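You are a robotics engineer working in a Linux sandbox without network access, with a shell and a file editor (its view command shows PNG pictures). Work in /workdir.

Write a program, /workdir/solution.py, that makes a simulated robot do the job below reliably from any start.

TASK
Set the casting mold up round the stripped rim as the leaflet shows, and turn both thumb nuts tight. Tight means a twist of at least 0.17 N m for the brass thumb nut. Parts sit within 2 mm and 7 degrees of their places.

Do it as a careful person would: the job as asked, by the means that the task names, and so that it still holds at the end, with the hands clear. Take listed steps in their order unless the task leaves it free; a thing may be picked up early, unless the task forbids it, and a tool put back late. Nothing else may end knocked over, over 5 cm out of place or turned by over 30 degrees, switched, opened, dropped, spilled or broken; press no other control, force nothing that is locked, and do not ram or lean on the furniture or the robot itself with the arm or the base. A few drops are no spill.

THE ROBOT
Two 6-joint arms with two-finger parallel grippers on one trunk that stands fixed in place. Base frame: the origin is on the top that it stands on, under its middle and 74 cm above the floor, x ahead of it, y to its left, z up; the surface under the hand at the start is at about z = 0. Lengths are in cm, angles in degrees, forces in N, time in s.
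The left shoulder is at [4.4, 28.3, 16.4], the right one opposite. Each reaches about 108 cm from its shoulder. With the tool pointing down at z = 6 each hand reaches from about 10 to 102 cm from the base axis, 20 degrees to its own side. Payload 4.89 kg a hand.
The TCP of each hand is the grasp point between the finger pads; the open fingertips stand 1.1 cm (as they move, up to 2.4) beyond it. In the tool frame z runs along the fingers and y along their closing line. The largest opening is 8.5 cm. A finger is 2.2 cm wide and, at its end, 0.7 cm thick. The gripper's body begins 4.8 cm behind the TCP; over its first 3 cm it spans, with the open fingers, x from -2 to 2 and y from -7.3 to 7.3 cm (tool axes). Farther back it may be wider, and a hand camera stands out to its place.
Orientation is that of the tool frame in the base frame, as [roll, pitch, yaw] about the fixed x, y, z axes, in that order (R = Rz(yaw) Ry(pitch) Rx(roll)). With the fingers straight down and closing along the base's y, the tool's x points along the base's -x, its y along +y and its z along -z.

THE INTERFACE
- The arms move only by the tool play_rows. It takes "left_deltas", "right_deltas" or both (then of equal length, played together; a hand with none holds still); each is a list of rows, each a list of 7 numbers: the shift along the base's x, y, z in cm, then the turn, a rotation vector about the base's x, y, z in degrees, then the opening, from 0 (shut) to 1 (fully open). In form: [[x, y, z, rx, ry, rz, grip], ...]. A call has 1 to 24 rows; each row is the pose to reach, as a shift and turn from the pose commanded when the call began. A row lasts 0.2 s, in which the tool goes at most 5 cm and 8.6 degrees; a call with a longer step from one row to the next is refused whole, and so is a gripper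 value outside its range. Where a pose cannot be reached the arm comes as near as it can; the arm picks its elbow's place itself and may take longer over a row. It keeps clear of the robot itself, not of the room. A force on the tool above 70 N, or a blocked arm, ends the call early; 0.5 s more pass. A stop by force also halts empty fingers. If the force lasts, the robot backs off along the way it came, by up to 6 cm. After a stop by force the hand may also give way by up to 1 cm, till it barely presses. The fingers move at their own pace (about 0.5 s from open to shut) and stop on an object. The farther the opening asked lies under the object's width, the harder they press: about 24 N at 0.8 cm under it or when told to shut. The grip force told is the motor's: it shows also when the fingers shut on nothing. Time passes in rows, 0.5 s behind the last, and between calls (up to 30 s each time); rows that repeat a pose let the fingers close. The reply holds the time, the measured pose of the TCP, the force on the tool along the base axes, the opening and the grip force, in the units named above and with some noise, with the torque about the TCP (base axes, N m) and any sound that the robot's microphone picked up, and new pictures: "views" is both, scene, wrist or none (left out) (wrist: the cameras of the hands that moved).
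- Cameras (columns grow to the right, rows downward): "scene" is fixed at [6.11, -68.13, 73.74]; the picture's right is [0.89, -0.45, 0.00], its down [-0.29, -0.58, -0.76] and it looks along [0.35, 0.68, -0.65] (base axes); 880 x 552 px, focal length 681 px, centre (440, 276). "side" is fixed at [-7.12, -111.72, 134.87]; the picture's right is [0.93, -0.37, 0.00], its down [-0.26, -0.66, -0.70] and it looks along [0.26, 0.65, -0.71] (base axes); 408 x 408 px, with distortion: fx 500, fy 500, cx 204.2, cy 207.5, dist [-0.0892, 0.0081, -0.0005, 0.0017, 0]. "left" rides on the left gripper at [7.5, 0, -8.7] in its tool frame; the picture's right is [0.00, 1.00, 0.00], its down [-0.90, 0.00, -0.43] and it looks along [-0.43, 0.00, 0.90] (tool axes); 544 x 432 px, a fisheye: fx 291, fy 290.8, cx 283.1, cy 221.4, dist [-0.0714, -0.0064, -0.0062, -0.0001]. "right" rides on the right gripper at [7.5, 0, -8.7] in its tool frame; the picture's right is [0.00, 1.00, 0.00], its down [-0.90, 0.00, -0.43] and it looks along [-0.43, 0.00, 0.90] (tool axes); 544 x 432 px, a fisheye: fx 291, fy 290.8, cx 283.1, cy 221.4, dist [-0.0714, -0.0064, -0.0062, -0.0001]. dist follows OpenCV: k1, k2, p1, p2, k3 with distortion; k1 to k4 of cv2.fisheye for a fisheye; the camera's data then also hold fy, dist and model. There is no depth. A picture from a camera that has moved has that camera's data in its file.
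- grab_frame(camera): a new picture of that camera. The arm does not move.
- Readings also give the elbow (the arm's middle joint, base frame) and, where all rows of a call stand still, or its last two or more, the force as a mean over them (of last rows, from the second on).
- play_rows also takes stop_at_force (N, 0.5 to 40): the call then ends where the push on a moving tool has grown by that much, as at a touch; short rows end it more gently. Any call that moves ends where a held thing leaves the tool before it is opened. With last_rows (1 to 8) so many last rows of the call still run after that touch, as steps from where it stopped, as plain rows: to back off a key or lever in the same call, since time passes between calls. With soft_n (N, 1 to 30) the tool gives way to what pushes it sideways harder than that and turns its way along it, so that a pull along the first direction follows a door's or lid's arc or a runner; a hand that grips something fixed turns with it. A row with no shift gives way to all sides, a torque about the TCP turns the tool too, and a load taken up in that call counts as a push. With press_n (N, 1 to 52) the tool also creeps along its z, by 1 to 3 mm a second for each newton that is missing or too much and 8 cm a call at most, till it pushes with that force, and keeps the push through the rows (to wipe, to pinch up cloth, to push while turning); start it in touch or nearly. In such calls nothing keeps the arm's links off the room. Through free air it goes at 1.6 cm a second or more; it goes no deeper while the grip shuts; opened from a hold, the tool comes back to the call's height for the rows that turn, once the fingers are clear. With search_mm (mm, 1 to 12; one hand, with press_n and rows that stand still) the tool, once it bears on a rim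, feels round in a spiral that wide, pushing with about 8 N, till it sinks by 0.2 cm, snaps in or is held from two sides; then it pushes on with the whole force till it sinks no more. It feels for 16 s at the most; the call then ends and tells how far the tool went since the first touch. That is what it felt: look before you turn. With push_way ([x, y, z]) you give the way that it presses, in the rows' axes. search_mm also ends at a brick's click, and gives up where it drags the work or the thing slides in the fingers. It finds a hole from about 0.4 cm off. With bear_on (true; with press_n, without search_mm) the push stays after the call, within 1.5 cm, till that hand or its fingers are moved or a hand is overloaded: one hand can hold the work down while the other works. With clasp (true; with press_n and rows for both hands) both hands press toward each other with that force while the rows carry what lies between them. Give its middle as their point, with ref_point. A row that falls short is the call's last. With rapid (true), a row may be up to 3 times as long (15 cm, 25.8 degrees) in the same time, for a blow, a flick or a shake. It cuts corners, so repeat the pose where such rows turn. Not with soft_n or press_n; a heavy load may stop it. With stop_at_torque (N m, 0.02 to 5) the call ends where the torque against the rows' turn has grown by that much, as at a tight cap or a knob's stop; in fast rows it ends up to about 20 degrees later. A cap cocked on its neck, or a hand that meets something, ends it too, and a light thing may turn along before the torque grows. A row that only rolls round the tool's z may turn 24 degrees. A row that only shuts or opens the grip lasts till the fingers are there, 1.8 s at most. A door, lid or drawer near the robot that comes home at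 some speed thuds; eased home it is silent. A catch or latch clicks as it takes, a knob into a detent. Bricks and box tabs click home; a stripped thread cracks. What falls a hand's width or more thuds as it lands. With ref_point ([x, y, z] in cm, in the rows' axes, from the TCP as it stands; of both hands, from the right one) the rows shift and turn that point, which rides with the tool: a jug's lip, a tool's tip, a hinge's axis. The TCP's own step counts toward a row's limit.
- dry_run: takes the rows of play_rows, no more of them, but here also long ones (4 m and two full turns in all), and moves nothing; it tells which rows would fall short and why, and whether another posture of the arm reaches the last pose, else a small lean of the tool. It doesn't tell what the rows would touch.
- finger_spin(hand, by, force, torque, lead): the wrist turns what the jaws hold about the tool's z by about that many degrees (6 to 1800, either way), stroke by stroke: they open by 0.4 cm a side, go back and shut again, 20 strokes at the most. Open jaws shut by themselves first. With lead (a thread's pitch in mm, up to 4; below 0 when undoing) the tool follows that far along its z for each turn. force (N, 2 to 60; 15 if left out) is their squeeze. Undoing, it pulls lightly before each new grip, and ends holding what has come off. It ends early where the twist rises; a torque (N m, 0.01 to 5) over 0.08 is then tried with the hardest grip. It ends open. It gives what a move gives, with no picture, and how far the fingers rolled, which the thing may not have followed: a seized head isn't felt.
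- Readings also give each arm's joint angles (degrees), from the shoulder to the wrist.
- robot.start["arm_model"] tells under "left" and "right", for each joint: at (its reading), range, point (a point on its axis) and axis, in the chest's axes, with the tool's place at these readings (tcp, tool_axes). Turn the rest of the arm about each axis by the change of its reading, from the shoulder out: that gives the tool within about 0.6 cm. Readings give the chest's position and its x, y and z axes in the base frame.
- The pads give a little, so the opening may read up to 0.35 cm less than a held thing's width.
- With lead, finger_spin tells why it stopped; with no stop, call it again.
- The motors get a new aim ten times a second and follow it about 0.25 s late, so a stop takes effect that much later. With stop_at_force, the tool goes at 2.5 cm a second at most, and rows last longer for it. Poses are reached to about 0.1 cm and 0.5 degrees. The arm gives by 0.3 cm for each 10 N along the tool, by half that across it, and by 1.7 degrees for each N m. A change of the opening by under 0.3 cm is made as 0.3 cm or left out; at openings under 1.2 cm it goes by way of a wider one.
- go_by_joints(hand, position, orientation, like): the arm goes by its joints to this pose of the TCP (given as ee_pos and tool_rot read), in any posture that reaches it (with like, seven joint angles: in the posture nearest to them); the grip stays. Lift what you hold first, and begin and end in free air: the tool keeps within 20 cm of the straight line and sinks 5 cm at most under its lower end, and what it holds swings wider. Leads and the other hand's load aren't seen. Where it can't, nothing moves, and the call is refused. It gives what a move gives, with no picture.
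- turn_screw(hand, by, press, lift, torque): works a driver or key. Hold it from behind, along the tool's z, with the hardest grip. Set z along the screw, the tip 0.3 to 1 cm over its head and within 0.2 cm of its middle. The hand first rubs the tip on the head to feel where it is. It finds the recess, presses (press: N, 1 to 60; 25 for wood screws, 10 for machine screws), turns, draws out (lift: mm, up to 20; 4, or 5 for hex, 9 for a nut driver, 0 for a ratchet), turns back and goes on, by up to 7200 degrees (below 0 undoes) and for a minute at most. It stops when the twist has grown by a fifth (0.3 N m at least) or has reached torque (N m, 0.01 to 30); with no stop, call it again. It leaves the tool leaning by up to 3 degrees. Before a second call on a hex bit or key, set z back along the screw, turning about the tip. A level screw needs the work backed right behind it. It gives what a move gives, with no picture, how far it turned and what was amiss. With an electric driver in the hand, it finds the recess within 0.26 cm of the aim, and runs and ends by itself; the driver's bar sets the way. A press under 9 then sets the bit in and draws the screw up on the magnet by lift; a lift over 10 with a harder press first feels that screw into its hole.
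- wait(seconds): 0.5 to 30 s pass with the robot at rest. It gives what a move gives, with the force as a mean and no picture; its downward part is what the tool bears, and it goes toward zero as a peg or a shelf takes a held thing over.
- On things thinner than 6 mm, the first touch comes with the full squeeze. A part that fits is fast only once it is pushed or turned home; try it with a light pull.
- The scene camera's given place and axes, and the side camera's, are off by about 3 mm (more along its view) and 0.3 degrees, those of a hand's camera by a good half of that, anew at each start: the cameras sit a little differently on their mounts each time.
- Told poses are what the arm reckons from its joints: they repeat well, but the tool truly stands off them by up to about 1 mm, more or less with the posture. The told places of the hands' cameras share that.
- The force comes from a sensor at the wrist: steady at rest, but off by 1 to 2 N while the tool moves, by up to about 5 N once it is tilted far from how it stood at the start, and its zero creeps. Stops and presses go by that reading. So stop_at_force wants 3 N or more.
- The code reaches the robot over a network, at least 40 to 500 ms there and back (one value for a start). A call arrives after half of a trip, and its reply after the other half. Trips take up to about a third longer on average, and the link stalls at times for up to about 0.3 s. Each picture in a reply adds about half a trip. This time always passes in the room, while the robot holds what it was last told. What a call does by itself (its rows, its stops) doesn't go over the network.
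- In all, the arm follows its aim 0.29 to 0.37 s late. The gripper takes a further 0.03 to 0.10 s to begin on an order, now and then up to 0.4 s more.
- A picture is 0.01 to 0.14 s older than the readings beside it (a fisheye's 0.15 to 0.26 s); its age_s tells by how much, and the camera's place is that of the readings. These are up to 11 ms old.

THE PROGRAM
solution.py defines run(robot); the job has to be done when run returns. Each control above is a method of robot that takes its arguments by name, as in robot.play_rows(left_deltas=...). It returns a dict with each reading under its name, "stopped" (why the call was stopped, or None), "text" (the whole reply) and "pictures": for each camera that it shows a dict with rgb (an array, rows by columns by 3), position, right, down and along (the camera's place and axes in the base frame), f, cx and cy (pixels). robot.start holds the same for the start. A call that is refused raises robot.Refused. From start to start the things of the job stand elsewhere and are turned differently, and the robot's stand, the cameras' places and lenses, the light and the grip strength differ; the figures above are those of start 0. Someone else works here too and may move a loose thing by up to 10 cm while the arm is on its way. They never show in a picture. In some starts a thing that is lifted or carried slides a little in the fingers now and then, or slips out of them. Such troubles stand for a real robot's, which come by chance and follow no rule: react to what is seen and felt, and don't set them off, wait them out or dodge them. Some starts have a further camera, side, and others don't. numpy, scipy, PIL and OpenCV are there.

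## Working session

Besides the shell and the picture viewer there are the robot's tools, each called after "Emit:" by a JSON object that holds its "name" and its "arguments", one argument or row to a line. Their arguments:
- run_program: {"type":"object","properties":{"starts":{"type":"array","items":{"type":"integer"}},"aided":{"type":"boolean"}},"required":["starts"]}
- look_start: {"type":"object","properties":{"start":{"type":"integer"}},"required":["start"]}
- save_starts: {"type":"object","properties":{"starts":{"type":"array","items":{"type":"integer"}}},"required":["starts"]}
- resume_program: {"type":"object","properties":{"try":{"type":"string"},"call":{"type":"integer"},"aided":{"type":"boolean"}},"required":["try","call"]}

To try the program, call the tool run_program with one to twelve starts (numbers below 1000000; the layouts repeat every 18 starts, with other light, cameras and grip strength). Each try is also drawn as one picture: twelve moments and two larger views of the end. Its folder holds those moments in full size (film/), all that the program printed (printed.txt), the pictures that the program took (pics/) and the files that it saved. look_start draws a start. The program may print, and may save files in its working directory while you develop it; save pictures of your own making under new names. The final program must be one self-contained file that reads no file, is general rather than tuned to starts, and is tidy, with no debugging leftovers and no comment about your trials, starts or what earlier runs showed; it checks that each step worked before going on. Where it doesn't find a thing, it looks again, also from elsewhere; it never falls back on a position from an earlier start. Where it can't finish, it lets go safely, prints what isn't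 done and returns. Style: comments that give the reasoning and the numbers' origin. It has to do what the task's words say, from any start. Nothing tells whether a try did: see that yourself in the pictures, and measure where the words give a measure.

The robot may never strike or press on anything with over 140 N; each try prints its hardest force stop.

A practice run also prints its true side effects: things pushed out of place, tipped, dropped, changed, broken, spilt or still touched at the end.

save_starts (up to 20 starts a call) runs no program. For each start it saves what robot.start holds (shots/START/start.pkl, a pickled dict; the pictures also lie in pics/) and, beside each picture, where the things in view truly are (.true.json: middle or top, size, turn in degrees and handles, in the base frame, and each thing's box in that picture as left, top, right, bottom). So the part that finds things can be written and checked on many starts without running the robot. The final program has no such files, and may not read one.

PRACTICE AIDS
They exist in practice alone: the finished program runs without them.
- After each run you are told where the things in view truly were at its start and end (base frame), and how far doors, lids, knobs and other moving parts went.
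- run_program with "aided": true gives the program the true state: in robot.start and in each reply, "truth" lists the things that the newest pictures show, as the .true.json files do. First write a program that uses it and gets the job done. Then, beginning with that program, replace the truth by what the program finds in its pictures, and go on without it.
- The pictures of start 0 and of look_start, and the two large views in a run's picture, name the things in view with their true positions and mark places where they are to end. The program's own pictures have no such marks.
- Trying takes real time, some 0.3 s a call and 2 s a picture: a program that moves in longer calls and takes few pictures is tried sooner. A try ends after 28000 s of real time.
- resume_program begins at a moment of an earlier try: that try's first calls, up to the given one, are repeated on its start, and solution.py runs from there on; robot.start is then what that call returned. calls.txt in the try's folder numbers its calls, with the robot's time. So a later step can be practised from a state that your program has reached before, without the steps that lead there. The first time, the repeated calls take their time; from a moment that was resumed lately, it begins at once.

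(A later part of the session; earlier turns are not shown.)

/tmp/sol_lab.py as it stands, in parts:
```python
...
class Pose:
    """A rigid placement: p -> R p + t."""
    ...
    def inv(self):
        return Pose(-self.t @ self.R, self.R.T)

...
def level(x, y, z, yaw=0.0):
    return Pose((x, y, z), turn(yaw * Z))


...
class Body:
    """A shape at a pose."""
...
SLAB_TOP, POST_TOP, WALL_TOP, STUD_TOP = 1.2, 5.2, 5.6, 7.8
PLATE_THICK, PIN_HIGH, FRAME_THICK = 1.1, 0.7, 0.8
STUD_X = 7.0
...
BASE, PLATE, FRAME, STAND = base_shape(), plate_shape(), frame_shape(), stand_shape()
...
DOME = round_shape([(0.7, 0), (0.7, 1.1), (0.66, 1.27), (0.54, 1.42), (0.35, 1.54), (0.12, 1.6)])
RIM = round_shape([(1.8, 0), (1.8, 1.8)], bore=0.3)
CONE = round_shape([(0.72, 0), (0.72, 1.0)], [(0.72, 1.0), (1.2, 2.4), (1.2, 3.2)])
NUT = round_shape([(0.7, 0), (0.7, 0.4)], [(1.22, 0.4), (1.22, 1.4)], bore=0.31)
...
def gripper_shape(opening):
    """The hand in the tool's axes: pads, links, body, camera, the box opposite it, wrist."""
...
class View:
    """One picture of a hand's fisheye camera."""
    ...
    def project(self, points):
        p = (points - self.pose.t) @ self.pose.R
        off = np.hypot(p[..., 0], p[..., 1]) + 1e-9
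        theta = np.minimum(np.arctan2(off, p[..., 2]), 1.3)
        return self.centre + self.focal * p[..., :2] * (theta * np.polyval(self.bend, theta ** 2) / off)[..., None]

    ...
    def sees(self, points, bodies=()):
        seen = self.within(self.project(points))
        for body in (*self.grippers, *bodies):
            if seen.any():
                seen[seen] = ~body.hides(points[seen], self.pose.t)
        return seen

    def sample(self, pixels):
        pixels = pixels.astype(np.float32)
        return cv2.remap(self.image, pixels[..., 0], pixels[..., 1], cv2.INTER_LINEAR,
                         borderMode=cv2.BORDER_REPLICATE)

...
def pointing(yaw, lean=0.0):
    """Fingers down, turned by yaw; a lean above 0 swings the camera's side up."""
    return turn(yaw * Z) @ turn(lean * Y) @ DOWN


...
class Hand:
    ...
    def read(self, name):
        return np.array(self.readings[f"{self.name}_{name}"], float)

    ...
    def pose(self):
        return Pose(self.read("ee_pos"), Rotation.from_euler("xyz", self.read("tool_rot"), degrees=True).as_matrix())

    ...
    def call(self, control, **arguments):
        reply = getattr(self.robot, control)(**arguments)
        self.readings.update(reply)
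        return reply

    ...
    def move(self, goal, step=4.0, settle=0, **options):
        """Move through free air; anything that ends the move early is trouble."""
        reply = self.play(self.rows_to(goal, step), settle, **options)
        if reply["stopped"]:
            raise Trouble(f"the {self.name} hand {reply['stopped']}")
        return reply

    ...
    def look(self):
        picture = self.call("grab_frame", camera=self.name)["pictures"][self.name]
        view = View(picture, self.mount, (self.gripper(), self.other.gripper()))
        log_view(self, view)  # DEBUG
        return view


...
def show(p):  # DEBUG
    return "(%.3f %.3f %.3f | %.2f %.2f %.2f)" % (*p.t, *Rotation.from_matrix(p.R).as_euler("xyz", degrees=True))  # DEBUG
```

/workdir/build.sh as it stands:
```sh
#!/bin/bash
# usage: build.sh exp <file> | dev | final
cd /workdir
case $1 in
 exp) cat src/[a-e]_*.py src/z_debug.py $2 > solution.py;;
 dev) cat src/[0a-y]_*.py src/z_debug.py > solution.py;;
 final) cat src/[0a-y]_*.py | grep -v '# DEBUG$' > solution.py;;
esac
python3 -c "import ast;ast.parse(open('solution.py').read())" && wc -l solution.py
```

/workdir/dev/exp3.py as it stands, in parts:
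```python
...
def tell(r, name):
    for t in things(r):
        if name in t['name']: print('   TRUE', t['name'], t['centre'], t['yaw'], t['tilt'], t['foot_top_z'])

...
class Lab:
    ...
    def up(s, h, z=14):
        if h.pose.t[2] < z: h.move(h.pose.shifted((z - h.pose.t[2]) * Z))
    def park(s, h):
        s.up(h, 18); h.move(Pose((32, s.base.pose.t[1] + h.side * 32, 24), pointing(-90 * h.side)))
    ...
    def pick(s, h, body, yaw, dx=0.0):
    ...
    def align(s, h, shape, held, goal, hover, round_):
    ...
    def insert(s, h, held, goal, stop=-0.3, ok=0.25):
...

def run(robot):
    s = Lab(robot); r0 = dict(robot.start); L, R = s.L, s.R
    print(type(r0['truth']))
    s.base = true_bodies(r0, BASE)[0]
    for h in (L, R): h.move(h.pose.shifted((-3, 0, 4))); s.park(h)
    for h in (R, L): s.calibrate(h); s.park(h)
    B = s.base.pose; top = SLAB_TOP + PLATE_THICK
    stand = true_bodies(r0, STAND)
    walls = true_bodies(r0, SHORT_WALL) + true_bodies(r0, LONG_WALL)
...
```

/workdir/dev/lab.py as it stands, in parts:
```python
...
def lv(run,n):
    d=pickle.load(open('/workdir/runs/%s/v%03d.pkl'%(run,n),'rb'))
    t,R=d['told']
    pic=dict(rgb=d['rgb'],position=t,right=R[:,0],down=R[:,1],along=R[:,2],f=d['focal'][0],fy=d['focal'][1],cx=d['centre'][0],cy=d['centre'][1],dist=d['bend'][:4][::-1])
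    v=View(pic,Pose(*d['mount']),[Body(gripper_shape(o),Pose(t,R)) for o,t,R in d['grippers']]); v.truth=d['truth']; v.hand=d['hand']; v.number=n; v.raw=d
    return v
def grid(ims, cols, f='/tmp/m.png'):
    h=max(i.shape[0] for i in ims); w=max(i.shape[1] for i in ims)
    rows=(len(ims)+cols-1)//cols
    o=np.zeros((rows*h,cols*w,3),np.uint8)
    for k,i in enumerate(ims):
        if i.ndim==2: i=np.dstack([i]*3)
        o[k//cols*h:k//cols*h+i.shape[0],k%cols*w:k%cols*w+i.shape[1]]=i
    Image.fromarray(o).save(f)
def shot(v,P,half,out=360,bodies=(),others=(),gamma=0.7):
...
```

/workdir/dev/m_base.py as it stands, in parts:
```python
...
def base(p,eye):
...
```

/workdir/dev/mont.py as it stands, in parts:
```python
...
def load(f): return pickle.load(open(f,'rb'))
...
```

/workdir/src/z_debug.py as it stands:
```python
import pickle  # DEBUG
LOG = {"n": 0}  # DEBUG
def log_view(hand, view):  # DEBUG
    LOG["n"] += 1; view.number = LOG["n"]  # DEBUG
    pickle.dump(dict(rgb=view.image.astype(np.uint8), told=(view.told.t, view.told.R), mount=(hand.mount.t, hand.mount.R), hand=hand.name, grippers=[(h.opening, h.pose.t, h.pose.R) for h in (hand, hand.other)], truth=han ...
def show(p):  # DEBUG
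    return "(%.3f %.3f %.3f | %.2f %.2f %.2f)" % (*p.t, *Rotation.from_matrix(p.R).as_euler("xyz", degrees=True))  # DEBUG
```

Emit:
{"name": "run_program", "arguments": {
  "starts": [0],
  "aided": true
}}

```text
start 0: the program ran to its end; ended at 614 s after 360 calls; force stops 0; side effects: none; picture: runs/010_start0/film.png
truly, at the start (base frame, cm): green pattern plate middle [44.3, 14.5, 1.5], turned -90.0 degrees; stripped master rim middle [21.8, -15.7, 1.5], turned -12.0 degrees; red pouring cone middle [16.3, 14.7, 1.6], turned 160.0 degrees; yellow register dome middle [26.2, -14.3, 1.4], turned -117.0 degrees; yellow register dome middle [16.6, -9.9, 0.8], turned 77.0 degrees; long mold wall middle [32.0, 22.5, 3.2], turned -90.0 degrees; short mold wall middle [25.2, 22.5, 3.2], turned -90.0 degrees; long mold wall middle [35.4, 22.5, 3.2], turned -90.0 degrees; short mold wall middle [28.6, 22.5, 3.2], turned -90.0 degrees; black clamp frame middle [42.8, -27.0, 1.0], turned -90.0 degrees; brass thumb nut middle [24.8, -26.2, 1.3], turned 124.0 degrees; brass thumb nut middle [34.9, -28.2, 1.3], turned -136.0 degrees; casting mold leaflet middle [60.9, -4.0, 13.9], turned -90.0 degrees; slotted wall stand middle [30.3, 22.5, 1.3], turned -90.0 degrees; shipping label middle [25.5, -48.0, 7.5], turned -90.0 degrees; mold base middle [38.3, -4.0, 4.4], turned -90.0 degrees
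truly, at the end (base frame, cm): green pattern plate middle [38.3, -4.0, 2.7], turned -90.0 degrees; stripped master rim middle [38.3, -3.6, 3.9], turned -13.0 degrees; red pouring cone middle [38.3, -7.1, 4.6], turned 160.0 degrees; yellow register dome middle [40.1, -0.8, 3.8], turned -114.0 degrees; yellow register dome middle [36.5, -0.8, 3.8], turned 77.0 degrees; long mold wall middle [41.6, -4.0, 4.0], turned -90.0 degrees; short mold wall middle [38.3, -9.3, 4.0], turned 180.0 degrees; long mold wall middle [35.0, -4.0, 4.0], turned -90.0 degrees; short mold wall middle [38.3, 1.3, 4.0], turned 180.0 degrees; black clamp frame middle [38.3, -4.0, 6.6], turned -89.0 degrees; brass thumb nut middle [22.9, -33.3, 1.3], turned 146.0 degrees; brass thumb nut middle [34.9, -28.2, 1.3], turned -136.0 degrees; mold base middle [38.3, -4.0, 4.4], turned -90.0 degrees; blue project board middle [44.8, -4.0, 0.3], turned -90.0 degrees; casting mold leaflet middle [60.9, -4.0, 13.9], turned -90.0 degrees; slotted wall stand middle [30.3, 22.5, 1.3], turned -90.0 degrees
ted 0.47 [-0.7 -0.5 -0.2]
 in hand 60 vs goal (0.030 0.100 4.420 | 0.07 0.80 -0.13) vs guess [-0.013  0.042 -0.071] [0.81 0.87]
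  place_at 1 [ 0.012 -0.024 -0.03 ]
 aligned (-0.033 -0.021 4.429 | -0.03 0.05 -0.05)
 down True (-0.029 -0.006 0.020 | -0.03 0.05 -0.05) [-0.4  0.1  0.8]
   TRUE long mold wall [41.6, -4.0, 4.0] -90.0 0 [1.8, 6.2]
   TRUE long mold wall [35.4, 22.5, 3.2] -90.0 0 [1.0, 5.4]
 seated 62 (-0.007 -0.003 0.029 | -0.32 0.42 -0.16) [0.81 0.9 ]
== long call 461.6
 found 64 (35.376 22.516 1.080 | -0.02 0.00 -90.01) [np.float64(0.9536423841059603)]
 at grasp, off by (-0.056 0.044 -0.008 | -0.20 -0.10 -0.21)
 gripped 0.53 21.5 [-0.3 -0.4  0.4] (-0.010 -0.010 -0.010 | 0.00 0.00 0.00)
 lifted 0.47 [-0.1 -0.4 -0.4]
 in hand 66 vs goal (0.005 0.059 4.402 | -0.05 0.25 0.16) vs guess [-0.018  0.011  0.016] [0.81 0.9 ]
  place_at 1 [ 0.001 -0.024  0.052]
 aligned (-0.023 0.018 4.348 | 0.25 -0.05 -0.01)
 down True (0.012 0.013 0.068 | 0.25 0.05 -0.01) [ 0.2 -0.2  0.6]
   TRUE long mold wall [41.6, -4.0, 4.0] -90.0 0 [1.8, 6.2]
   TRUE long mold wall [35.0, -4.0, 4.0] -90.0 0 [1.8, 6.2]
 seated 68 (0.021 0.046 -0.033 | 0.09 -0.02 0.09) [0.79 0.86]
== frame call 512.7
 found 70 (42.796 -27.022 0.688 | 0.01 0.03 -90.09) [np.float64(0.8819188191881919)]
 at grasp, off by (-0.002 0.016 -0.014 | -0.10 0.00 -0.29)
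 gripped 8.21 23.5 [-2.   0.9  0.6] (-0.010 0.000 -0.030 | 0.10 0.00 -0.00)
 lifted 8.21 [-0.4  1.  -2.1]
 in hand 72 vs goal (-0.036 -0.046 2.528 | -0.66 -0.16 -0.12) vs guess [0.001 0.032 0.062] [0.74 0.81]
  place_at 1 [-0.035  0.005  0.03 ]
 aligned (0.003 0.036 2.570 | 0.18 -0.02 0.41)
 down True (0.046 0.019 0.100 | 0.18 -0.02 0.41) [-0.7  1.5  0.1]
   TRUE black clamp frame [38.3, -4.0, 6.6] -89.0 0 [6.2, 7.0]
 seated 74 (0.027 -0.006 0.050 | -0.29 0.05 0.42) [0.69 0.86]
 found 76 (24.791 -26.213 0.615 | -0.00 0.00 124.00) [np.float64(0.3442622950819672)]
 found 78 (22.850 -33.303 0.726 | -0.00 -0.00 145.99) [np.float64(0.9)]
 at grasp, off by (-3.013 0.010 -5.379 | -0.20 0.40 -0.10)
 gripped 0.0 19.4 [-0.8  0.3 -0.7] (0.000 0.000 0.000 | 0.00 0.00 0.00)
 in hand 80 vs goal (0.055 -0.027 2.019 | -0.30 0.13 -124.01) vs guess [ 0.042  0.06  -0.214] [0.73 0.21]
  place_at 1 [-0.035 -0.001  0.008]
 aligned (-0.024 -0.014 1.784 | 0.06 -0.36 -124.01)
 down False (-0.002 -0.012 -0.306 | 0.06 -0.36 -124.01) [-0.7  0.7 -0.7]
   TRUE brass thumb nut [22.9, -33.3, 1.3] 146.0 0 [0.6, 2.0]
   TRUE brass thumb nut [34.9, -28.2, 1.3] -136.0 0 [0.6, 2.0]
```

```bash
cd /workdir; grep -v TRUE runs/010_start0/printed.txt | cut -c1-420| head -75
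```

```text
<class 'list'>
right mount (0.026 0.079 -0.232 | -0.27 0.22 0.12) base (38.279 -3.984 0.613 | -0.10 -0.03 -90.09) [np.float64(0.815840811548966)]
left mount (-0.160 0.048 0.048 | -0.17 0.14 -0.06) base (38.274 -3.991 0.608 | -0.07 0.05 -90.00) [np.float64(0.7941634241245136)]
== plate call 60.5
 found 11 (44.283 14.501 0.640 | 0.01 -0.02 -90.00) [np.float64(0.9701492537313433)]
 at grasp, off by (0.029 -0.043 -0.020 | -0.30 0.40 0.10)
 gripped 5.92 23.7 [-0.3  0.2 -0.1] (0.000 -0.010 -0.020 | 0.10 0.00 -0.00)
 lifted 5.92 [ 0.1 -0.2 -0.8]
 in hand 13 vs goal (0.024 0.029 4.116 | 0.21 -0.13 -0.02) vs guess [0.037 0.02  0.306] [0.83 0.8 ]
  place_at 1 [-0.043 -0.026 -0.011]
 aligned (-0.027 0.037 4.411 | -0.03 -0.08 -0.00)
 down True (0.001 0.012 0.331 | -0.03 -0.18 -0.00) [ 0.  -0.2  0.7]
 search ['clock: 103.4', 'the left tool went since the first touch: [-0.09, -0.1, -0.02]', 'stopped in row 3 (left hand): it sank and bears again, or is held from two sides; the commanded pose is now the measured one'] stopped in row 3 (left hand): it sank and bears again, or is held from two sides; the commanded pose is now the measured one (0.064 -0.066 0.301 | -0.22 0.52 -0.50) [-0.3  0.7  0.7] 103.4
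FAILED?
 seated 17 (0.039 -0.027 0.011 | 0.38 0.23 -0.29) [0.82 0.81]
== dome call 107.7
 found 19 (26.183 -14.291 0.599 | -0.00 -0.00 -117.00) [np.float64(0.8518518518518519)]
 at grasp, off by (-0.071 -0.027 0.018 | -0.20 -0.10 0.30)
 gripped 1.4 24.1 [-0.4 -0.6 -0.4] (0.010 -0.000 0.010 | 0.00 0.00 0.00)
 lifted 1.4 [-0.5  0.1 -0.7]
 in hand 21 vs goal (-0.031 -0.086 1.193 | 0.02 -0.04 -27.00) vs guess [ 0.022  0.061 -0.153] [0.78 0.51]
  place_at 1 [-0.042  0.096 -0.03 ]
 aligned (0.097 0.044 1.030 | 0.09 -0.02 -27.00)
 down True (0.058 0.046 -0.050 | 0.09 -0.02 -27.00) [-0.2  0.1  0.8]
 seated 23 (0.129 0.032 0.114 | 0.31 -1.38 -0.00) [0.8  0.74]
== dome call 157.3
 found 25 (16.596 -9.855 -0.038 | -0.00 -0.00 77.00) [np.float64(0.9375)]
 touched on the way down [-0.02573786 -0.01451157  0.28868695]
 at grasp, off by (0.015 0.026 -0.289 | 0.20 0.10 -0.00)
 gripped 1.36 23.5 [1.3 0.3 1.7] (-0.010 -0.010 -0.050 | -0.00 -0.10 0.00)
 lifted 1.36 [-0.2  0.  -0.3]
 in hand 27 vs goal (0.005 -0.110 1.066 | 0.59 0.33 167.00) vs guess [ 0.049  0.112 -0.047] [0.78 0.6 ]
  place_at 1 [-0.05   0.019  0.011]
 aligned (0.027 0.027 0.988 | 0.38 0.25 167.00)
 down True (-0.013 0.028 0.068 | 0.38 0.25 167.00) [-0.3  0.1  0.3]
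 seated 29 (0.035 -0.019 0.126 | 0.32 1.49 0.00) [0.83 0.81]
== rim call 205.6
 found 31 (21.787 -15.710 0.771 | -0.01 0.00 -11.99) [np.float64(0.9510204081632653)]
 at grasp, off by (-0.020 0.017 -0.068 | -0.00 0.20 0.10)
 gripped 3.47 24.0 [ 0.4 -0.5  0.5] (-0.000 0.000 0.010 | 0.00 0.00 0.00)
 lifted 3.47 [-0.7 -0.6 -0.8]
 in hand 33 vs goal (0.032 -0.036 0.954 | -0.63 -0.61 78.02) vs guess [0.016 0.028 0.048] [0.76 0.7 ]
  place_at 1 [-0.03  -0.046  0.008]
 aligned (-0.054 0.008 0.992 | 0.04 0.45 78.01)
 down True (-0.033 0.034 0.222 | 0.07 0.36 78.01) [-0.3 -0.4  0.4]
 seated 35 (-0.012 -0.004 0.204 | 0.42 -2.49 -0.01) [0.81 0.82]
== cone call 253.9
 found 38 (16.254 14.761 0.225 | 0.00 0.00 160.03) [np.float64(0.8024691358024691)]
 at grasp, off by (-0.021 -0.024 -0.018 | 0.20 0.10 0.40)
 gripped 2.36 23.2 [-0.3 -0.1  0.4] (0.000 0.010 -0.010 | 0.00 0.00 0.00)
 lifted 2.36 [-0.3 -0.5 -0.8]
 in hand 40 vs goal (-0.006 0.060 0.810 | -0.59 -0.24 -109.97) vs guess [-0.009  0.034  0.22 ] [0.8  0.66]
  place_at 1 [-0.003  0.092 -0.029]
 aligned (0.102 0.007 1.030 | 0.12 0.12 -109.97)
 down True (0.082 0.007 0.910 | 0.12 0.12 -109.97) [-0.2 -0.1  0.2]
 search ['clock: 301.6', 'the left tool went since the first touch: [-0.07, 0.08, -0.59]', 'stopped in row 3 (left hand): it sank and bears again, or is held from two sides; the commanded pose is now the measured one'] stopped in row 3 (left hand): it sank and bears again, or is held from two sides; the commanded pose is now the measured one (0.020 -0.038 0.310 | 0.15 0.34 -109.97) [-0.2 -0.2  1.1] 301.6
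FAILED?
 seated 44 (0.016 -0.000 0.109 | 0.36 -0.01 0.00) [0.82 0.77]
== short call 305.7
 found 46 (25.209 22.490 0.992 | 0.00 0.00 -89.92) [np.float64(0.9346733668341709)]
 at grasp, off by (0.009 0.020 -0.038 | 0.20 -0.10 0.28)
 gripped 5.67 24.4 [-0.2 -0.4 -0.1] (0.000 0.000 0.000 | -0.10 -0.00 -0.10)
 lifted 5.67 [-0.5 -0.4 -0.7]
 in hand 48 vs goal (0.007 -0.011 4.417 | 0.78 0.48 0.62) vs guess [ 0.01   0.016 -0.048] [0.83 0.71]
  place_at 1 [ 0.042 -0.028 -0.069]
 aligned (0.041 -0.055 4.469 | -0.24 0.07 -0.03)
 down False (0.026 0.037 0.819 | -0.05 -0.03 -0.03) [-0.8 -0.4  0.1]
 seated 50 (0.038 -0.169 0.005 | -1.72 -0.18 0.00) [0.82 0.92]
== short call 357.1
 found 52 (28.636 22.453 1.018 | -0.01 0.01 -90.24) [np.float64(0.9547738693467337)]
 at grasp, off by (-0.034 -0.062 0.078 | 0.10 0.00 0.26)
 gripped 5.67 23.7 [-0.2  0.1  0.1] (0.000 -0.000 -0.040 | -0.20 -0.10 0.00)
 lifted 5.67 [-0.3 -0.3 -0.6]
 in hand 54 vs goal (-0.031 -0.121 4.407 | -0.04 1.36 0.28) vs guess [ 0.14  -0.    -0.013] [0.81 0.75]
  place_at 1 [ 0.    -0.001 -0.114]
```

```bash
cd /workdir; tail -3 runs/010_start0/calls.txt; python3 - <<'E'
s=open('dev/exp3.py').read()
head=s[:s.index('def run(robot)')]
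open('dev/lab_head.py','w').write(head)
open('dev/exp4.py','w').write(head+'''
def brief(r):
    return [l for l in r['text'].split('\\n') if not l.startswith(('left_', 'right_', 'chest', 'truth'))]
def run(robot):
    import pickle, time
    s = Lab(robot); L, R = s.L, s.R
    st = pickle.load(open('/workdir/runs/010_start0/state.pkl', 'rb'))
    s.base = Body(BASE, Pose(*st['base'])); L.mount, R.mount = [Pose(*m) for m in st['mounts']]
    B = s.base.pose; h = R; h.grip = 0.0
    s.placed = [Body(FRAME, B @ level(0, 0, WALL_TOP))]
    s.up(h, 16); s.park(L)
    nut = Body(NUT, level(34.9, -28.2, 0.6))
    goal = B @ level(STUD_X, 0, WALL_TOP + FRAME_THICK)
    h.move(Pose((*nut.pose.t[:2], 16), pointing(90)))
    held = s.pick(h, nut, 90); s.up(h, 14)
    held = s.align(h, NUT, held, goal, 1.8, True)
    z = s.insert(h, held, goal, -0.3, 3)
    h.look(); L.look(); tell(s.r, 'nut')
    for k in range(6):
        r = h.call('finger_spin', hand='right', by=360 if k == 0 else 1080, lead=1.0, torque=0.25)
        print(k, brief(r), show(goal.inv() @ h.pose @ held), h.opening, h.read('ft_torque'), h.read('contact_force'), h.read('joint angles')[-1])
        L.look(); tell(s.r, 'nut'); tell(s.r, 'mold base')
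        if 'twist' in r['text'] and k > 0 and r['stopped']: break
''')
E
./build.sh exp dev/exp4.py
```

```text
358 613.3 s play_rows
359 613.4 s grab_frame
360 613.6 s grab_frame
728 solution.py
```

Emit:
{"name": "resume_program", "arguments": {
  "try": "010_start0",
  "call": 360,
  "aided": true
}}

```text
start 0: the program ran to its end; ended at 811 s after 32 calls; force stops 0; side effects: none; picture: runs/011_start0/film.png
truly, at the start (base frame, cm): green pattern plate middle [44.3, 14.5, 1.5], turned -90.0 degrees; stripped master rim middle [21.8, -15.7, 1.5], turned -12.0 degrees; red pouring cone middle [16.3, 14.7, 1.6], turned 160.0 degrees; yellow register dome middle [26.2, -14.3, 1.4], turned -117.0 degrees; yellow register dome middle [16.6, -9.9, 0.8], turned 77.0 degrees; long mold wall middle [32.0, 22.5, 3.2], turned -90.0 degrees; short mold wall middle [25.2, 22.5, 3.2], turned -90.0 degrees; long mold wall middle [35.4, 22.5, 3.2], turned -90.0 degrees; short mold wall middle [28.6, 22.5, 3.2], turned -90.0 degrees; black clamp frame middle [42.8, -27.0, 1.0], turned -90.0 degrees; brass thumb nut middle [24.8, -26.2, 1.3], turned 124.0 degrees; brass thumb nut middle [34.9, -28.2, 1.3], turned -136.0 degrees; casting mold leaflet middle [60.9, -4.0, 13.9], turned -90.0 degrees; slotted wall stand middle [30.3, 22.5, 1.3], turned -90.0 degrees; shipping label middle [25.5, -48.0, 7.5], turned -90.0 degrees; mold base middle [38.3, -4.0, 4.4], turned -90.0 degrees
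truly, at the end (base frame, cm): green pattern plate middle [38.2, -4.1, 2.7], turned -91.0 degrees; stripped master rim middle [38.2, -3.7, 3.9], turned -13.0 degrees; red pouring cone middle [38.1, -7.2, 4.6], turned 159.0 degrees; yellow register dome middle [40.0, -0.9, 3.8], turned -115.0 degrees; yellow register dome middle [36.4, -0.9, 3.8], turned 76.0 degrees; long mold wall middle [41.5, -4.1, 4.0], turned -91.0 degrees; short mold wall middle [38.1, -9.3, 4.0], turned 179.0 degrees; long mold wall middle [34.9, -4.1, 4.0], turned -91.0 degrees; short mold wall middle [38.3, 1.3, 4.0], turned 179.0 degrees; black clamp frame middle [38.2, -4.1, 6.6], turned -90.0 degrees; brass thumb nut middle [22.9, -33.3, 1.3], turned 146.0 degrees; brass thumb nut middle [38.1, -11.1, 7.7], turned -159.0 degrees; mold base middle [38.2, -4.1, 4.4], turned -91.0 degrees; blue project board middle [44.8, -4.0, 0.3], turned -90.0 degrees; casting mold leaflet middle [60.9, -4.0, 13.9], turned -90.0 degrees; slotted wall stand middle [30.3, 22.5, 1.3], turned -90.0 degrees
 found 1 (34.864 -28.211 0.658 | -0.00 -0.00 0.00) [np.float64(0.9337016574585635)]
 at grasp, off by (0.019 -0.006 0.023 | 0.10 -0.10 -0.00)
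 gripped 2.39 23.4 [-0.9  0.1  0.1] (0.000 0.000 0.000 | 0.00 0.00 0.00)
 in hand 3 vs goal (-0.031 -0.033 1.837 | 0.67 -0.85 90.00) vs guess [-0.063  0.014 -0.051] [0.63 0.78]
  place_at 1 [-0.04  -0.049  0.034]
 aligned (-0.067 0.041 1.766 | 0.34 -0.07 90.00)
 down True (0.014 0.012 0.636 | 0.34 -0.07 90.00) [-0.5  0.1 -0.8]
   TRUE brass thumb nut [22.9, -33.3, 1.3] 146.0 0 [0.6, 2.0]
   TRUE brass thumb nut [38.3, -11.0, 8.3] -136.0 0 [7.6, 9.0]
0 ['clock: 677.5', 'fingers rolled: 360.0', 'strokes: 3'] (0.062 0.037 0.546 | -0.35 0.57 -89.90) 3.75 [-0.18 -0.13  0.02] [-0.7  1.4 -0.7] 116.2
   TRUE brass thumb nut [22.9, -33.3, 1.3] 146.0 0 [0.6, 2.0]
   TRUE brass thumb nut [38.3, -11.0, 8.2] -135.0 0 [7.5, 8.9]
   TRUE mold base [38.3, -4.0, 4.4] -90.0 0 [0.6, 8.2]
1 ['clock: 739.5', 'fingers rolled: 930.0', 'strokes: 6'] (0.084 -0.086 0.186 | -0.09 0.99 -119.70) 3.75 [-0.13 -0.15  0.02] [-0.9  1.  -0.2] 146.5
   TRUE brass thumb nut [22.9, -33.3, 1.3] 146.0 0 [0.6, 2.0]
   TRUE brass thumb nut [38.2, -11.0, 7.9] 15.0 0 [7.2, 8.6]
   TRUE mold base [38.3, -4.0, 4.4] -90.0 0 [0.6, 8.2]
2 ['clock: 810.5', 'fingers rolled: 843.0', 'strokes: 7', 'stopped: the twist at the wrist rose to the torque asked for'] (0.128 -0.173 -0.114 | 0.68 -0.07 -56.30) 3.75 [-0.09 -0.06  0.  ] [-0.2  0.7 -1.3] 83.2
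   TRUE brass thumb nut [22.9, -33.3, 1.3] 146.0 0 [0.6, 2.0]
   TRUE brass thumb nut [38.1, -11.1, 7.7] -159.0 0 [7.0, 8.4]
   TRUE mold base [38.2, -4.1, 4.4] -91.0 0 [0.6, 8.2]
```

```bash
cd /workdir; ls runs | tail -2; cat runs/011*/printed.txt | cut -c1-700| head -30
```

```text
010_start0
011_start0
 found 1 (34.864 -28.211 0.658 | -0.00 -0.00 0.00) [np.float64(0.9337016574585635)]
 at grasp, off by (0.019 -0.006 0.023 | 0.10 -0.10 -0.00)
 gripped 2.39 23.4 [-0.9  0.1  0.1] (0.000 0.000 0.000 | 0.00 0.00 0.00)
 in hand 3 vs goal (-0.031 -0.033 1.837 | 0.67 -0.85 90.00) vs guess [-0.063  0.014 -0.051] [0.63 0.78]
  place_at 1 [-0.04  -0.049  0.034]
 aligned (-0.067 0.041 1.766 | 0.34 -0.07 90.00)
 down True (0.014 0.012 0.636 | 0.34 -0.07 90.00) [-0.5  0.1 -0.8]
   TRUE brass thumb nut [22.9, -33.3, 1.3] 146.0 0 [0.6, 2.0]
   TRUE brass thumb nut [38.3, -11.0, 8.3] -136.0 0 [7.6, 9.0]
0 ['clock: 677.5', 'fingers rolled: 360.0', 'strokes: 3'] (0.062 0.037 0.546 | -0.35 0.57 -89.90) 3.75 [-0.18 -0.13  0.02] [-0.7  1.4 -0.7] 116.2
   TRUE brass thumb nut [22.9, -33.3, 1.3] 146.0 0 [0.6, 2.0]
   TRUE brass thumb nut [38.3, -11.0, 8.2] -135.0 0 [7.5, 8.9]
   TRUE mold base [38.3, -4.0, 4.4] -90.0 0 [0.6, 8.2]
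1 ['clock: 739.5', 'fingers rolled: 930.0', 'strokes: 6'] (0.084 -0.086 0.186 | -0.09 0.99 -119.70) 3.75 [-0.13 -0.15  0.02] [-0.9  1.  -0.2] 146.5
   TRUE brass thumb nut [22.9, -33.3, 1.3] 146.0 0 [0.6, 2.0]
   TRUE brass thumb nut [38.2, -11.0, 7.9] 15.0 0 [7.2, 8.6]
   TRUE mold base [38.3, -4.0, 4.4] -90.0 0 [0.6, 8.2]
2 ['clock: 810.5', 'fingers rolled: 843.0', 'strokes: 7', 'stopped: the twist at the wrist rose to the torque asked for'] (0.128 -0.173 -0.114 | 0.68 -0.07 -56.30) 3.75 [-0.09 -0.06  0.  ] [-0.2  0.7 -1.3] 83.2
   TRUE brass thumb nut [22.9, -33.3, 1.3] 146.0 0 [0.6, 2.0]
   TRUE brass thumb nut [38.1, -11.1, 7.7] -159.0 0 [7.0, 8.4]
   TRUE mold base [38.2, -4.1, 4.4] -91.0 0 [0.6, 8.2]
```

```bash
cd /workdir; for i in 0 1 2 3 4 5 6 7 8 9 10 11; do stat -c '%y %n' runs/006_start$i/s0_left.pkl runs/006_start$i/s2_right.pkl | cut -c12-19,36- | tr '\n' ' '; echo; done; stat -c '%y %n' runs/010_start0/v0{01,02,03,04,05,10,11,12,13,14,15,17,19,40,41,42,60,76}.pkl runs/010_start0/film.png runs/011_start0/v00*.pkl runs/011_start0/film.png| cut -c12-19,36-; nproc; uptime
```

```text
17:18:44 runs/006_start0/s0_left.pkl 17:18:57 runs/006_start0/s2_right.pkl 
17:18:41 runs/006_start1/s0_left.pkl 17:18:54 runs/006_start1/s2_right.pkl 
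17:18:41 runs/006_start2/s0_left.pkl 17:18:53 runs/006_start2/s2_right.pkl 
17:18:51 runs/006_start3/s0_left.pkl 17:19:04 runs/006_start3/s2_right.pkl 
17:19:42 runs/006_start4/s0_left.pkl 17:19:50 runs/006_start4/s2_right.pkl 
17:19:44 runs/006_start5/s0_left.pkl 17:19:53 runs/006_start5/s2_right.pkl 
17:19:17 runs/006_start6/s0_left.pkl 17:19:26 runs/006_start6/s2_right.pkl 
17:19:12 runs/006_start7/s0_left.pkl 17:19:22 runs/006_start7/s2_right.pkl 
17:19:15 runs/006_start8/s0_left.pkl 17:19:25 runs/006_start8/s2_right.pkl 
17:19:43 runs/006_start9/s0_left.pkl 17:19:51 runs/006_start9/s2_right.pkl 
17:19:17 runs/006_start10/s0_left.pkl 17:19:27 runs/006_start10/s2_right.pkl 
17:19:39 runs/006_start11/s0_left.pkl 17:19:46 runs/006_start11/s2_right.pkl 
17:50:40 runs/010_start0/v001.pkl
17:50:45 runs/010_start0/v002.pkl
17:50:49 runs/010_start0/v003.pkl
17:50:54 runs/010_start0/v004.pkl
17:51:03 runs/010_start0/v005.pkl
17:51:42 runs/010_start0/v010.pkl
17:52:00 runs/010_start0/v011.pkl
17:52:04 runs/010_start0/v012.pkl
17:52:33 runs/010_start0/v013.pkl
17:52:35 runs/010_start0/v014.pkl
17:53:04 runs/010_start0/v015.pkl
17:53:12 runs/010_start0/v017.pkl
17:53:35 runs/010_start0/v019.pkl
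17:58:06 runs/010_start0/v040.pkl
17:58:08 runs/010_start0/v041.pkl
17:58:32 runs/010_start0/v042.pkl
18:02:20 runs/010_start0/v060.pkl
18:04:49 runs/010_start0/v076.pkl
00:00:00 runs/010_start0/film.png
18:19:44 runs/011_start0/v001.pkl
18:19:47 runs/011_start0/v002.pkl
18:20:12 runs/011_start0/v003.pkl
18:20:14 runs/011_start0/v004.pkl
18:20:26 runs/011_start0/v005.pkl
18:20:27 runs/011_start0/v006.pkl
18:21:09 runs/011_start0/v007.pkl
18:22:57 runs/011_start0/v008.pkl
18:25:19 runs/011_start0/v009.pkl
00:00:00 runs/011_start0/film.png
2
 18:26:25 up  1:35,  0 users,  load average: 0.01, 0.02, 0.00
```

```bash
cd /workdir
cat > /tmp/a.py <<'E'
import sys; sys.path.insert(0,'/workdir/dev')
from lab import *
ims=[]
for run,ns,shape,p in (('010_start0',(19,20,23,24),DOME,None),('010_start0',(31,32,35,36),RIM,None),('010_start0',(38,39,44,45),CONE,None),('011_start0',(1,2,6,9),NUT,None)):
    P={DOME:[(26.2,-14.3,0.6)]*2+[(40.1,-0.8,3.0)]*2,RIM:[(21.8,-15.7,0.6)]*2+[(38.3,-3.6,3.0)]*2,CONE:[(16.3,14.7,0)]*2+[(38.3,-7.1,3.0)]*2,NUT:[(34.9,-28.2,0.6)]*2+[(38.3,-11,7.6),(38.1,-11.1,7.0)]}[shape]
    for n,p in zip(ns,P):
        v=lv(run,n); b=Body(shape,level(*p))
        d=np.linalg.norm(b.middle-v.pose.t)
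        ims.append(shot(v,b.middle,291/d*max(shape.size)*0.8,300,[b]))
grid(ims,4)
E
python3 /tmp/a.py
```

```text
(no output)
```

View /tmp/m.png

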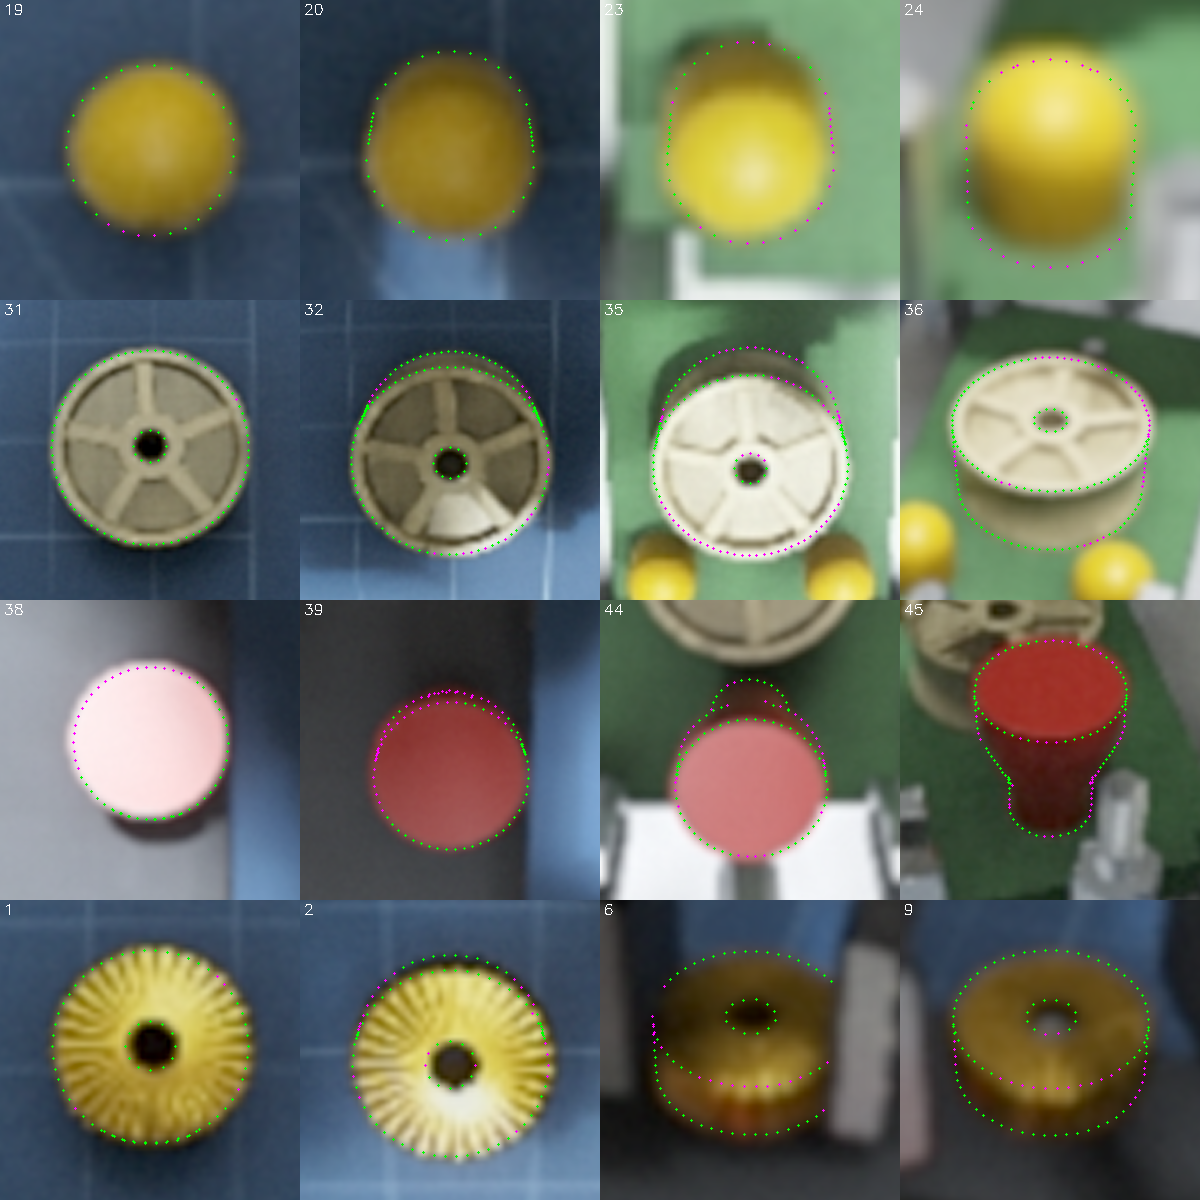

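```bash
cd /workdir; cat >> dev/lab.py <<'E'

NAMES = {'green pattern plate': 'PLATE', 'stripped master rim': 'RIM', 'red pouring cone': 'CONE', 'yellow register dome': 'DOME', 'long mold wall': 'LONG_WALL',
        'short mold wall': 'SHORT_WALL', 'black clamp frame': 'FRAME', 'brass thumb nut': 'NUT', 'mold base': 'BASE', 'slotted wall stand': 'STAND'}
def survey(start, run='006'):
    vs=[]; truth=[]
    for k in range(3):
        for h in ('left','right'):
            d=pickle.load(open('/workdir/runs/%s_start%d/s%d_%s.pkl'%(run,start,k,h),'rb'))
            r=d['reading'] if 'reading' in d else d
            g=[Body(gripper_shape(r[n+'_width']),Pose(r[n+'_ee_pos'],Rotation.from_euler('xyz',r[n+'_tool_rot'],degrees=True).as_matrix())) for n in ('left','right') if n+'_width' in r]
            vs.append(View(d,Pose(),g)); vs[-1].hand=h
            for t in d['truth']:
                if not any(t['name']==u['name'] and np.linalg.norm(np.array(t['centre'])-u['centre'])<0.5 for u in truth): truth.append(t)
    return vs,truth
E
python3 - <<'E'
import pickle
d=pickle.load(open('/workdir/runs/006_start5/s0_left.pkl','rb'))
print({k:(type(v).__name__) for k,v in d.items()})
print(d['reading'].keys() if 'reading' in d else '')
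for t in d['truth'][:3]: print(t)
E
```

```text
{'position': 'ndarray', 'right': 'ndarray', 'down': 'ndarray', 'along': 'ndarray', 'f': 'float', 'cx': 'float', 'cy': 'float', 'fy': 'float', 'dist': 'ndarray', 'model': 'str', 'age_s': 'float', 'rgb': 'ndarray', 'hand': 'str', 'reading': 'dict', 'truth': 'list'}
dict_keys(['stopped', 'text', 'clock', 'left_ee_pos', 'left_tool_rot', 'left_contact_force', 'left_mean force', 'left_ft_torque', 'left_width', 'left_grip_force', 'left_joint angles', 'left_elbow', 'right_ee_pos', 'right_tool_rot', 'right_contact_force', 'right_mean force', 'right_ft_torque', 'right_width', 'right_grip_force', 'right_joint angles', 'right_elbow', "left joints allow a turn about the tool's z of", "right joints allow a turn about the tool's z of", 'chest position', 'chest axes'])
{'name': 'green pattern plate', 'centre': [43.0, 20.9, 1.5], 'size': [9.9, 5.9, 1.8], 'yaw': -178.0, 'tilt': 0, 'foot_top_z': [0.6, 2.4]}
{'name': 'stripped master rim', 'centre': [29.7, -5.6, 1.5], 'size': [3.6, 3.4, 1.8], 'yaw': 177.0, 'tilt': 0, 'foot_top_z': [0.6, 2.4]}
{'name': 'red pouring cone', 'centre': [16.1, 22.1, 1.0], 'size': [2.4, 2.4, 3.2], 'yaw': -77.0, 'tilt': 80, 'foot_top_z': [-0.9, 3.0]}
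```

```bash
cd /workdir; cat > /tmp/a.py <<'E'
import sys; sys.path.insert(0,'/workdir/dev')
from lab import *
import warnings; warnings.simplefilter('ignore')
C=0.2
xs=np.arange(60,6,-C); ys=np.arange(42,-48,-C)
G=np.stack(np.meshgrid(xs,ys,indexing='ij'),-1)
ims=[]
for s in (1,3,5,6,8,10):
    vs,tr=survey(s)
    P=np.concatenate([G,np.full(G.shape[:2]+(1,),1.4)],-1)
    st=[]
    for v in vs:
        px=v.project(P); im=v.sample(px)
        ok=v.sees(P[::4,::4].reshape(-1,3)).reshape(P[::4,::4].shape[:2])
        ok=cv2.resize(ndimage.binary_erosion(ok,border_value=1).astype(np.uint8),P.shape[1::-1],interpolation=cv2.INTER_NEAREST)>0
        im[~ok]=np.nan; st.append(im)
    m=np.nan_to_num(np.nanmedian(st,0))
    ims.append((255*(m/255)**0.8).astype(np.uint8))
grid(ims,3)
E
time python3 /tmp/a.py
```

```text
real	0m3.079s
user	0m2.583s
sys	0m0.357s
```

View /tmp/m.png

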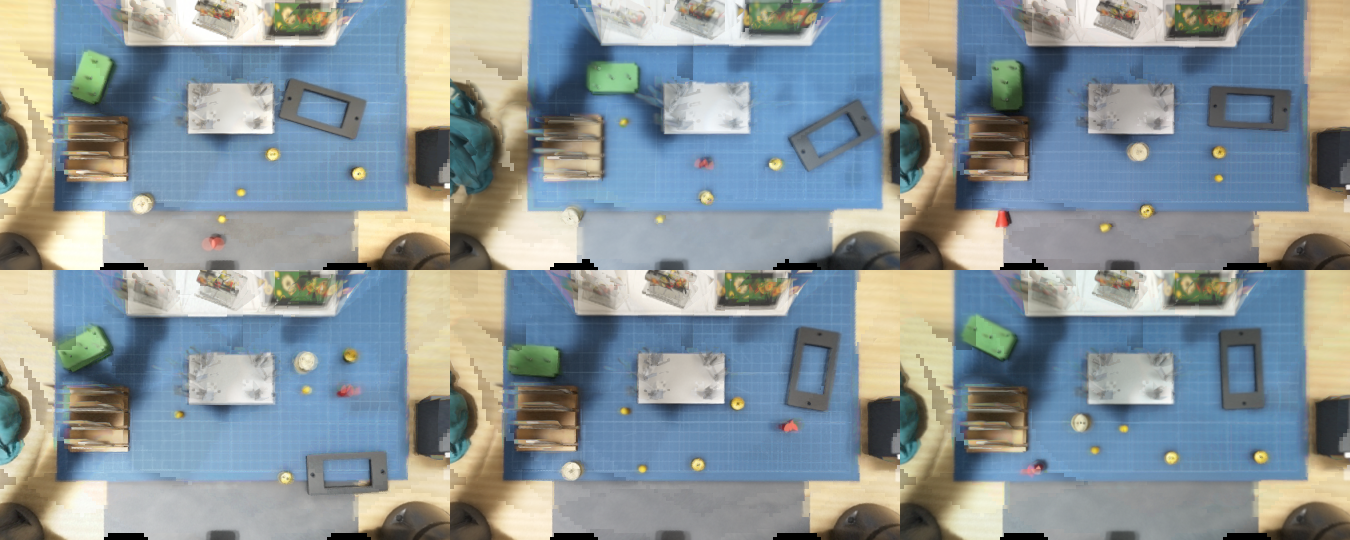

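```bash
cd /workdir; cat > /tmp/a.py <<'E'
import sys; sys.path.insert(0,'/workdir/dev')
from lab import *
import warnings, collections; warnings.simplefilter('ignore')
def feat(im):
    l=np.log(im+8); return np.stack([l.mean(-1), l[...,2]-l[...,0], l[...,1]-(l[...,0]+l[...,2])/2],-1)
res=collections.defaultdict(list)
rng=np.random.default_rng(0)
for s in range(12):
    vs,tr=survey(s)
    def col(P):
        st=[]
        for v in vs:
            im=feat(v.sample(v.project(P[None]))[0]); im[~v.sees(P)]=np.nan; st.append(im)
        return np.nanmedian(st,0)
    by=[t for t in tr if t['name']=='mold base'][0]['centre'][1]
    res['board'].append(np.nanmedian(col(np.c_[rng.uniform(19,50,300),by+rng.uniform(-34,34,300),np.full(300,.6)]),0))
    res['grey'].append(np.nanmedian(col(np.c_[rng.uniform(10,17,300),rng.uniform(-18,18,300),np.full(300,.0)]),0))
    res['wood'].append(np.nanmedian(col(np.c_[rng.uniform(10,17,300),rng.uniform(23,30,300),np.full(300,.0)]),0))
    res['leaflet'].append(np.nanmedian(col(np.c_[rng.uniform(51.4,51.8,300),by+rng.uniform(-20,20,300),np.full(300,1.2)]),0))
    for t in tr:
        k=NAMES.get(t['name'])
        if not k or 'WALL' in k: continue
        sx,sy,_=t['size']; q=rng.uniform(-.33,.33,(200,2))*(sx,sy)
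        if k=='FRAME': q=np.c_[rng.uniform(5.2,7.6,200)*rng.choice([-1,1],200),rng.uniform(-3.5,3.5,200)]
        z={'BASE':1.8,'PLATE':1.8,'DOME':t['centre'][2]+.3,'CONE':t['centre'][2]+1}.get(k,t['foot_top_z'][1])
        P=level(*t['centre'][:2],z,t['yaw'])(np.c_[q,np.zeros(200)])
        res[k].append(np.nanmedian(col(P),0))
for k,a in res.items():
    a=np.array(a); print('%-8s'%k,'mean',a.mean(0).round(2),'sd',a.std(0).round(2),'min',a.min(0).round(2),'max',a.max(0).round(2))
E
time python3 /tmp/a.py
```

```text
board    mean [4.84 0.61 0.04] sd [0.1  0.06 0.01] min [4.67 0.5  0.01] max [4.96 0.72 0.05]
grey     mean [5.04 0.07 0.  ] sd [0.09 0.05 0.01] min [ 4.9  -0.03 -0.03] max [5.17 0.16 0.02]
wood     mean [ 5.47 -0.14  0.04] sd [0.05 0.05 0.02] min [ 5.39 -0.25  0.02] max [ 5.53 -0.06  0.08]
leaflet  mean [ 5.39 -0.03  0.01] sd [0.08 0.03 0.01] min [ 5.2  -0.09 -0.  ] max [5.5  0.02 0.03]
PLATE    mean [ 4.65 -0.08  0.45] sd [0.36 0.06 0.03] min [ 3.98 -0.17  0.39] max [5.04 0.   0.49]
RIM      mean [ 5.4  -0.16  0.06] sd [0.05 0.06 0.01] min [ 5.3  -0.28  0.03] max [ 5.49 -0.07  0.09]
CONE     mean [ 5.04 -0.73 -0.26] sd [0.15 0.18 0.05] min [ 4.65 -1.03 -0.35] max [ 5.19 -0.44 -0.2 ]
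DOME     mean [ 5.12 -0.9   0.37] sd [0.11 0.2  0.08] min [ 4.87 -1.27  0.21] max [ 5.3  -0.51  0.53]
FRAME    mean [4.37 0.03 0.01] sd [0.16 0.07 0.01] min [ 4.14 -0.08 -0.01] max [4.71 0.14 0.03]
NUT      mean [ 5.09 -0.74  0.27] sd [0.2  0.25 0.08] min [ 4.67 -1.31  0.15] max [ 5.32 -0.39  0.45]
BASE     mean [ 5.22 -0.02  0.01] sd [0.12 0.04 0.01] min [ 5.01 -0.09 -0.  ] max [5.41 0.03 0.03]
STAND    mean [ 4.41 -0.48  0.04] sd [0.24 0.09 0.01] min [ 4.11 -0.66  0.01] max [ 4.92 -0.33  0.07]
real	0m1.458s
user	0m1.318s
sys	0m0.135s
```

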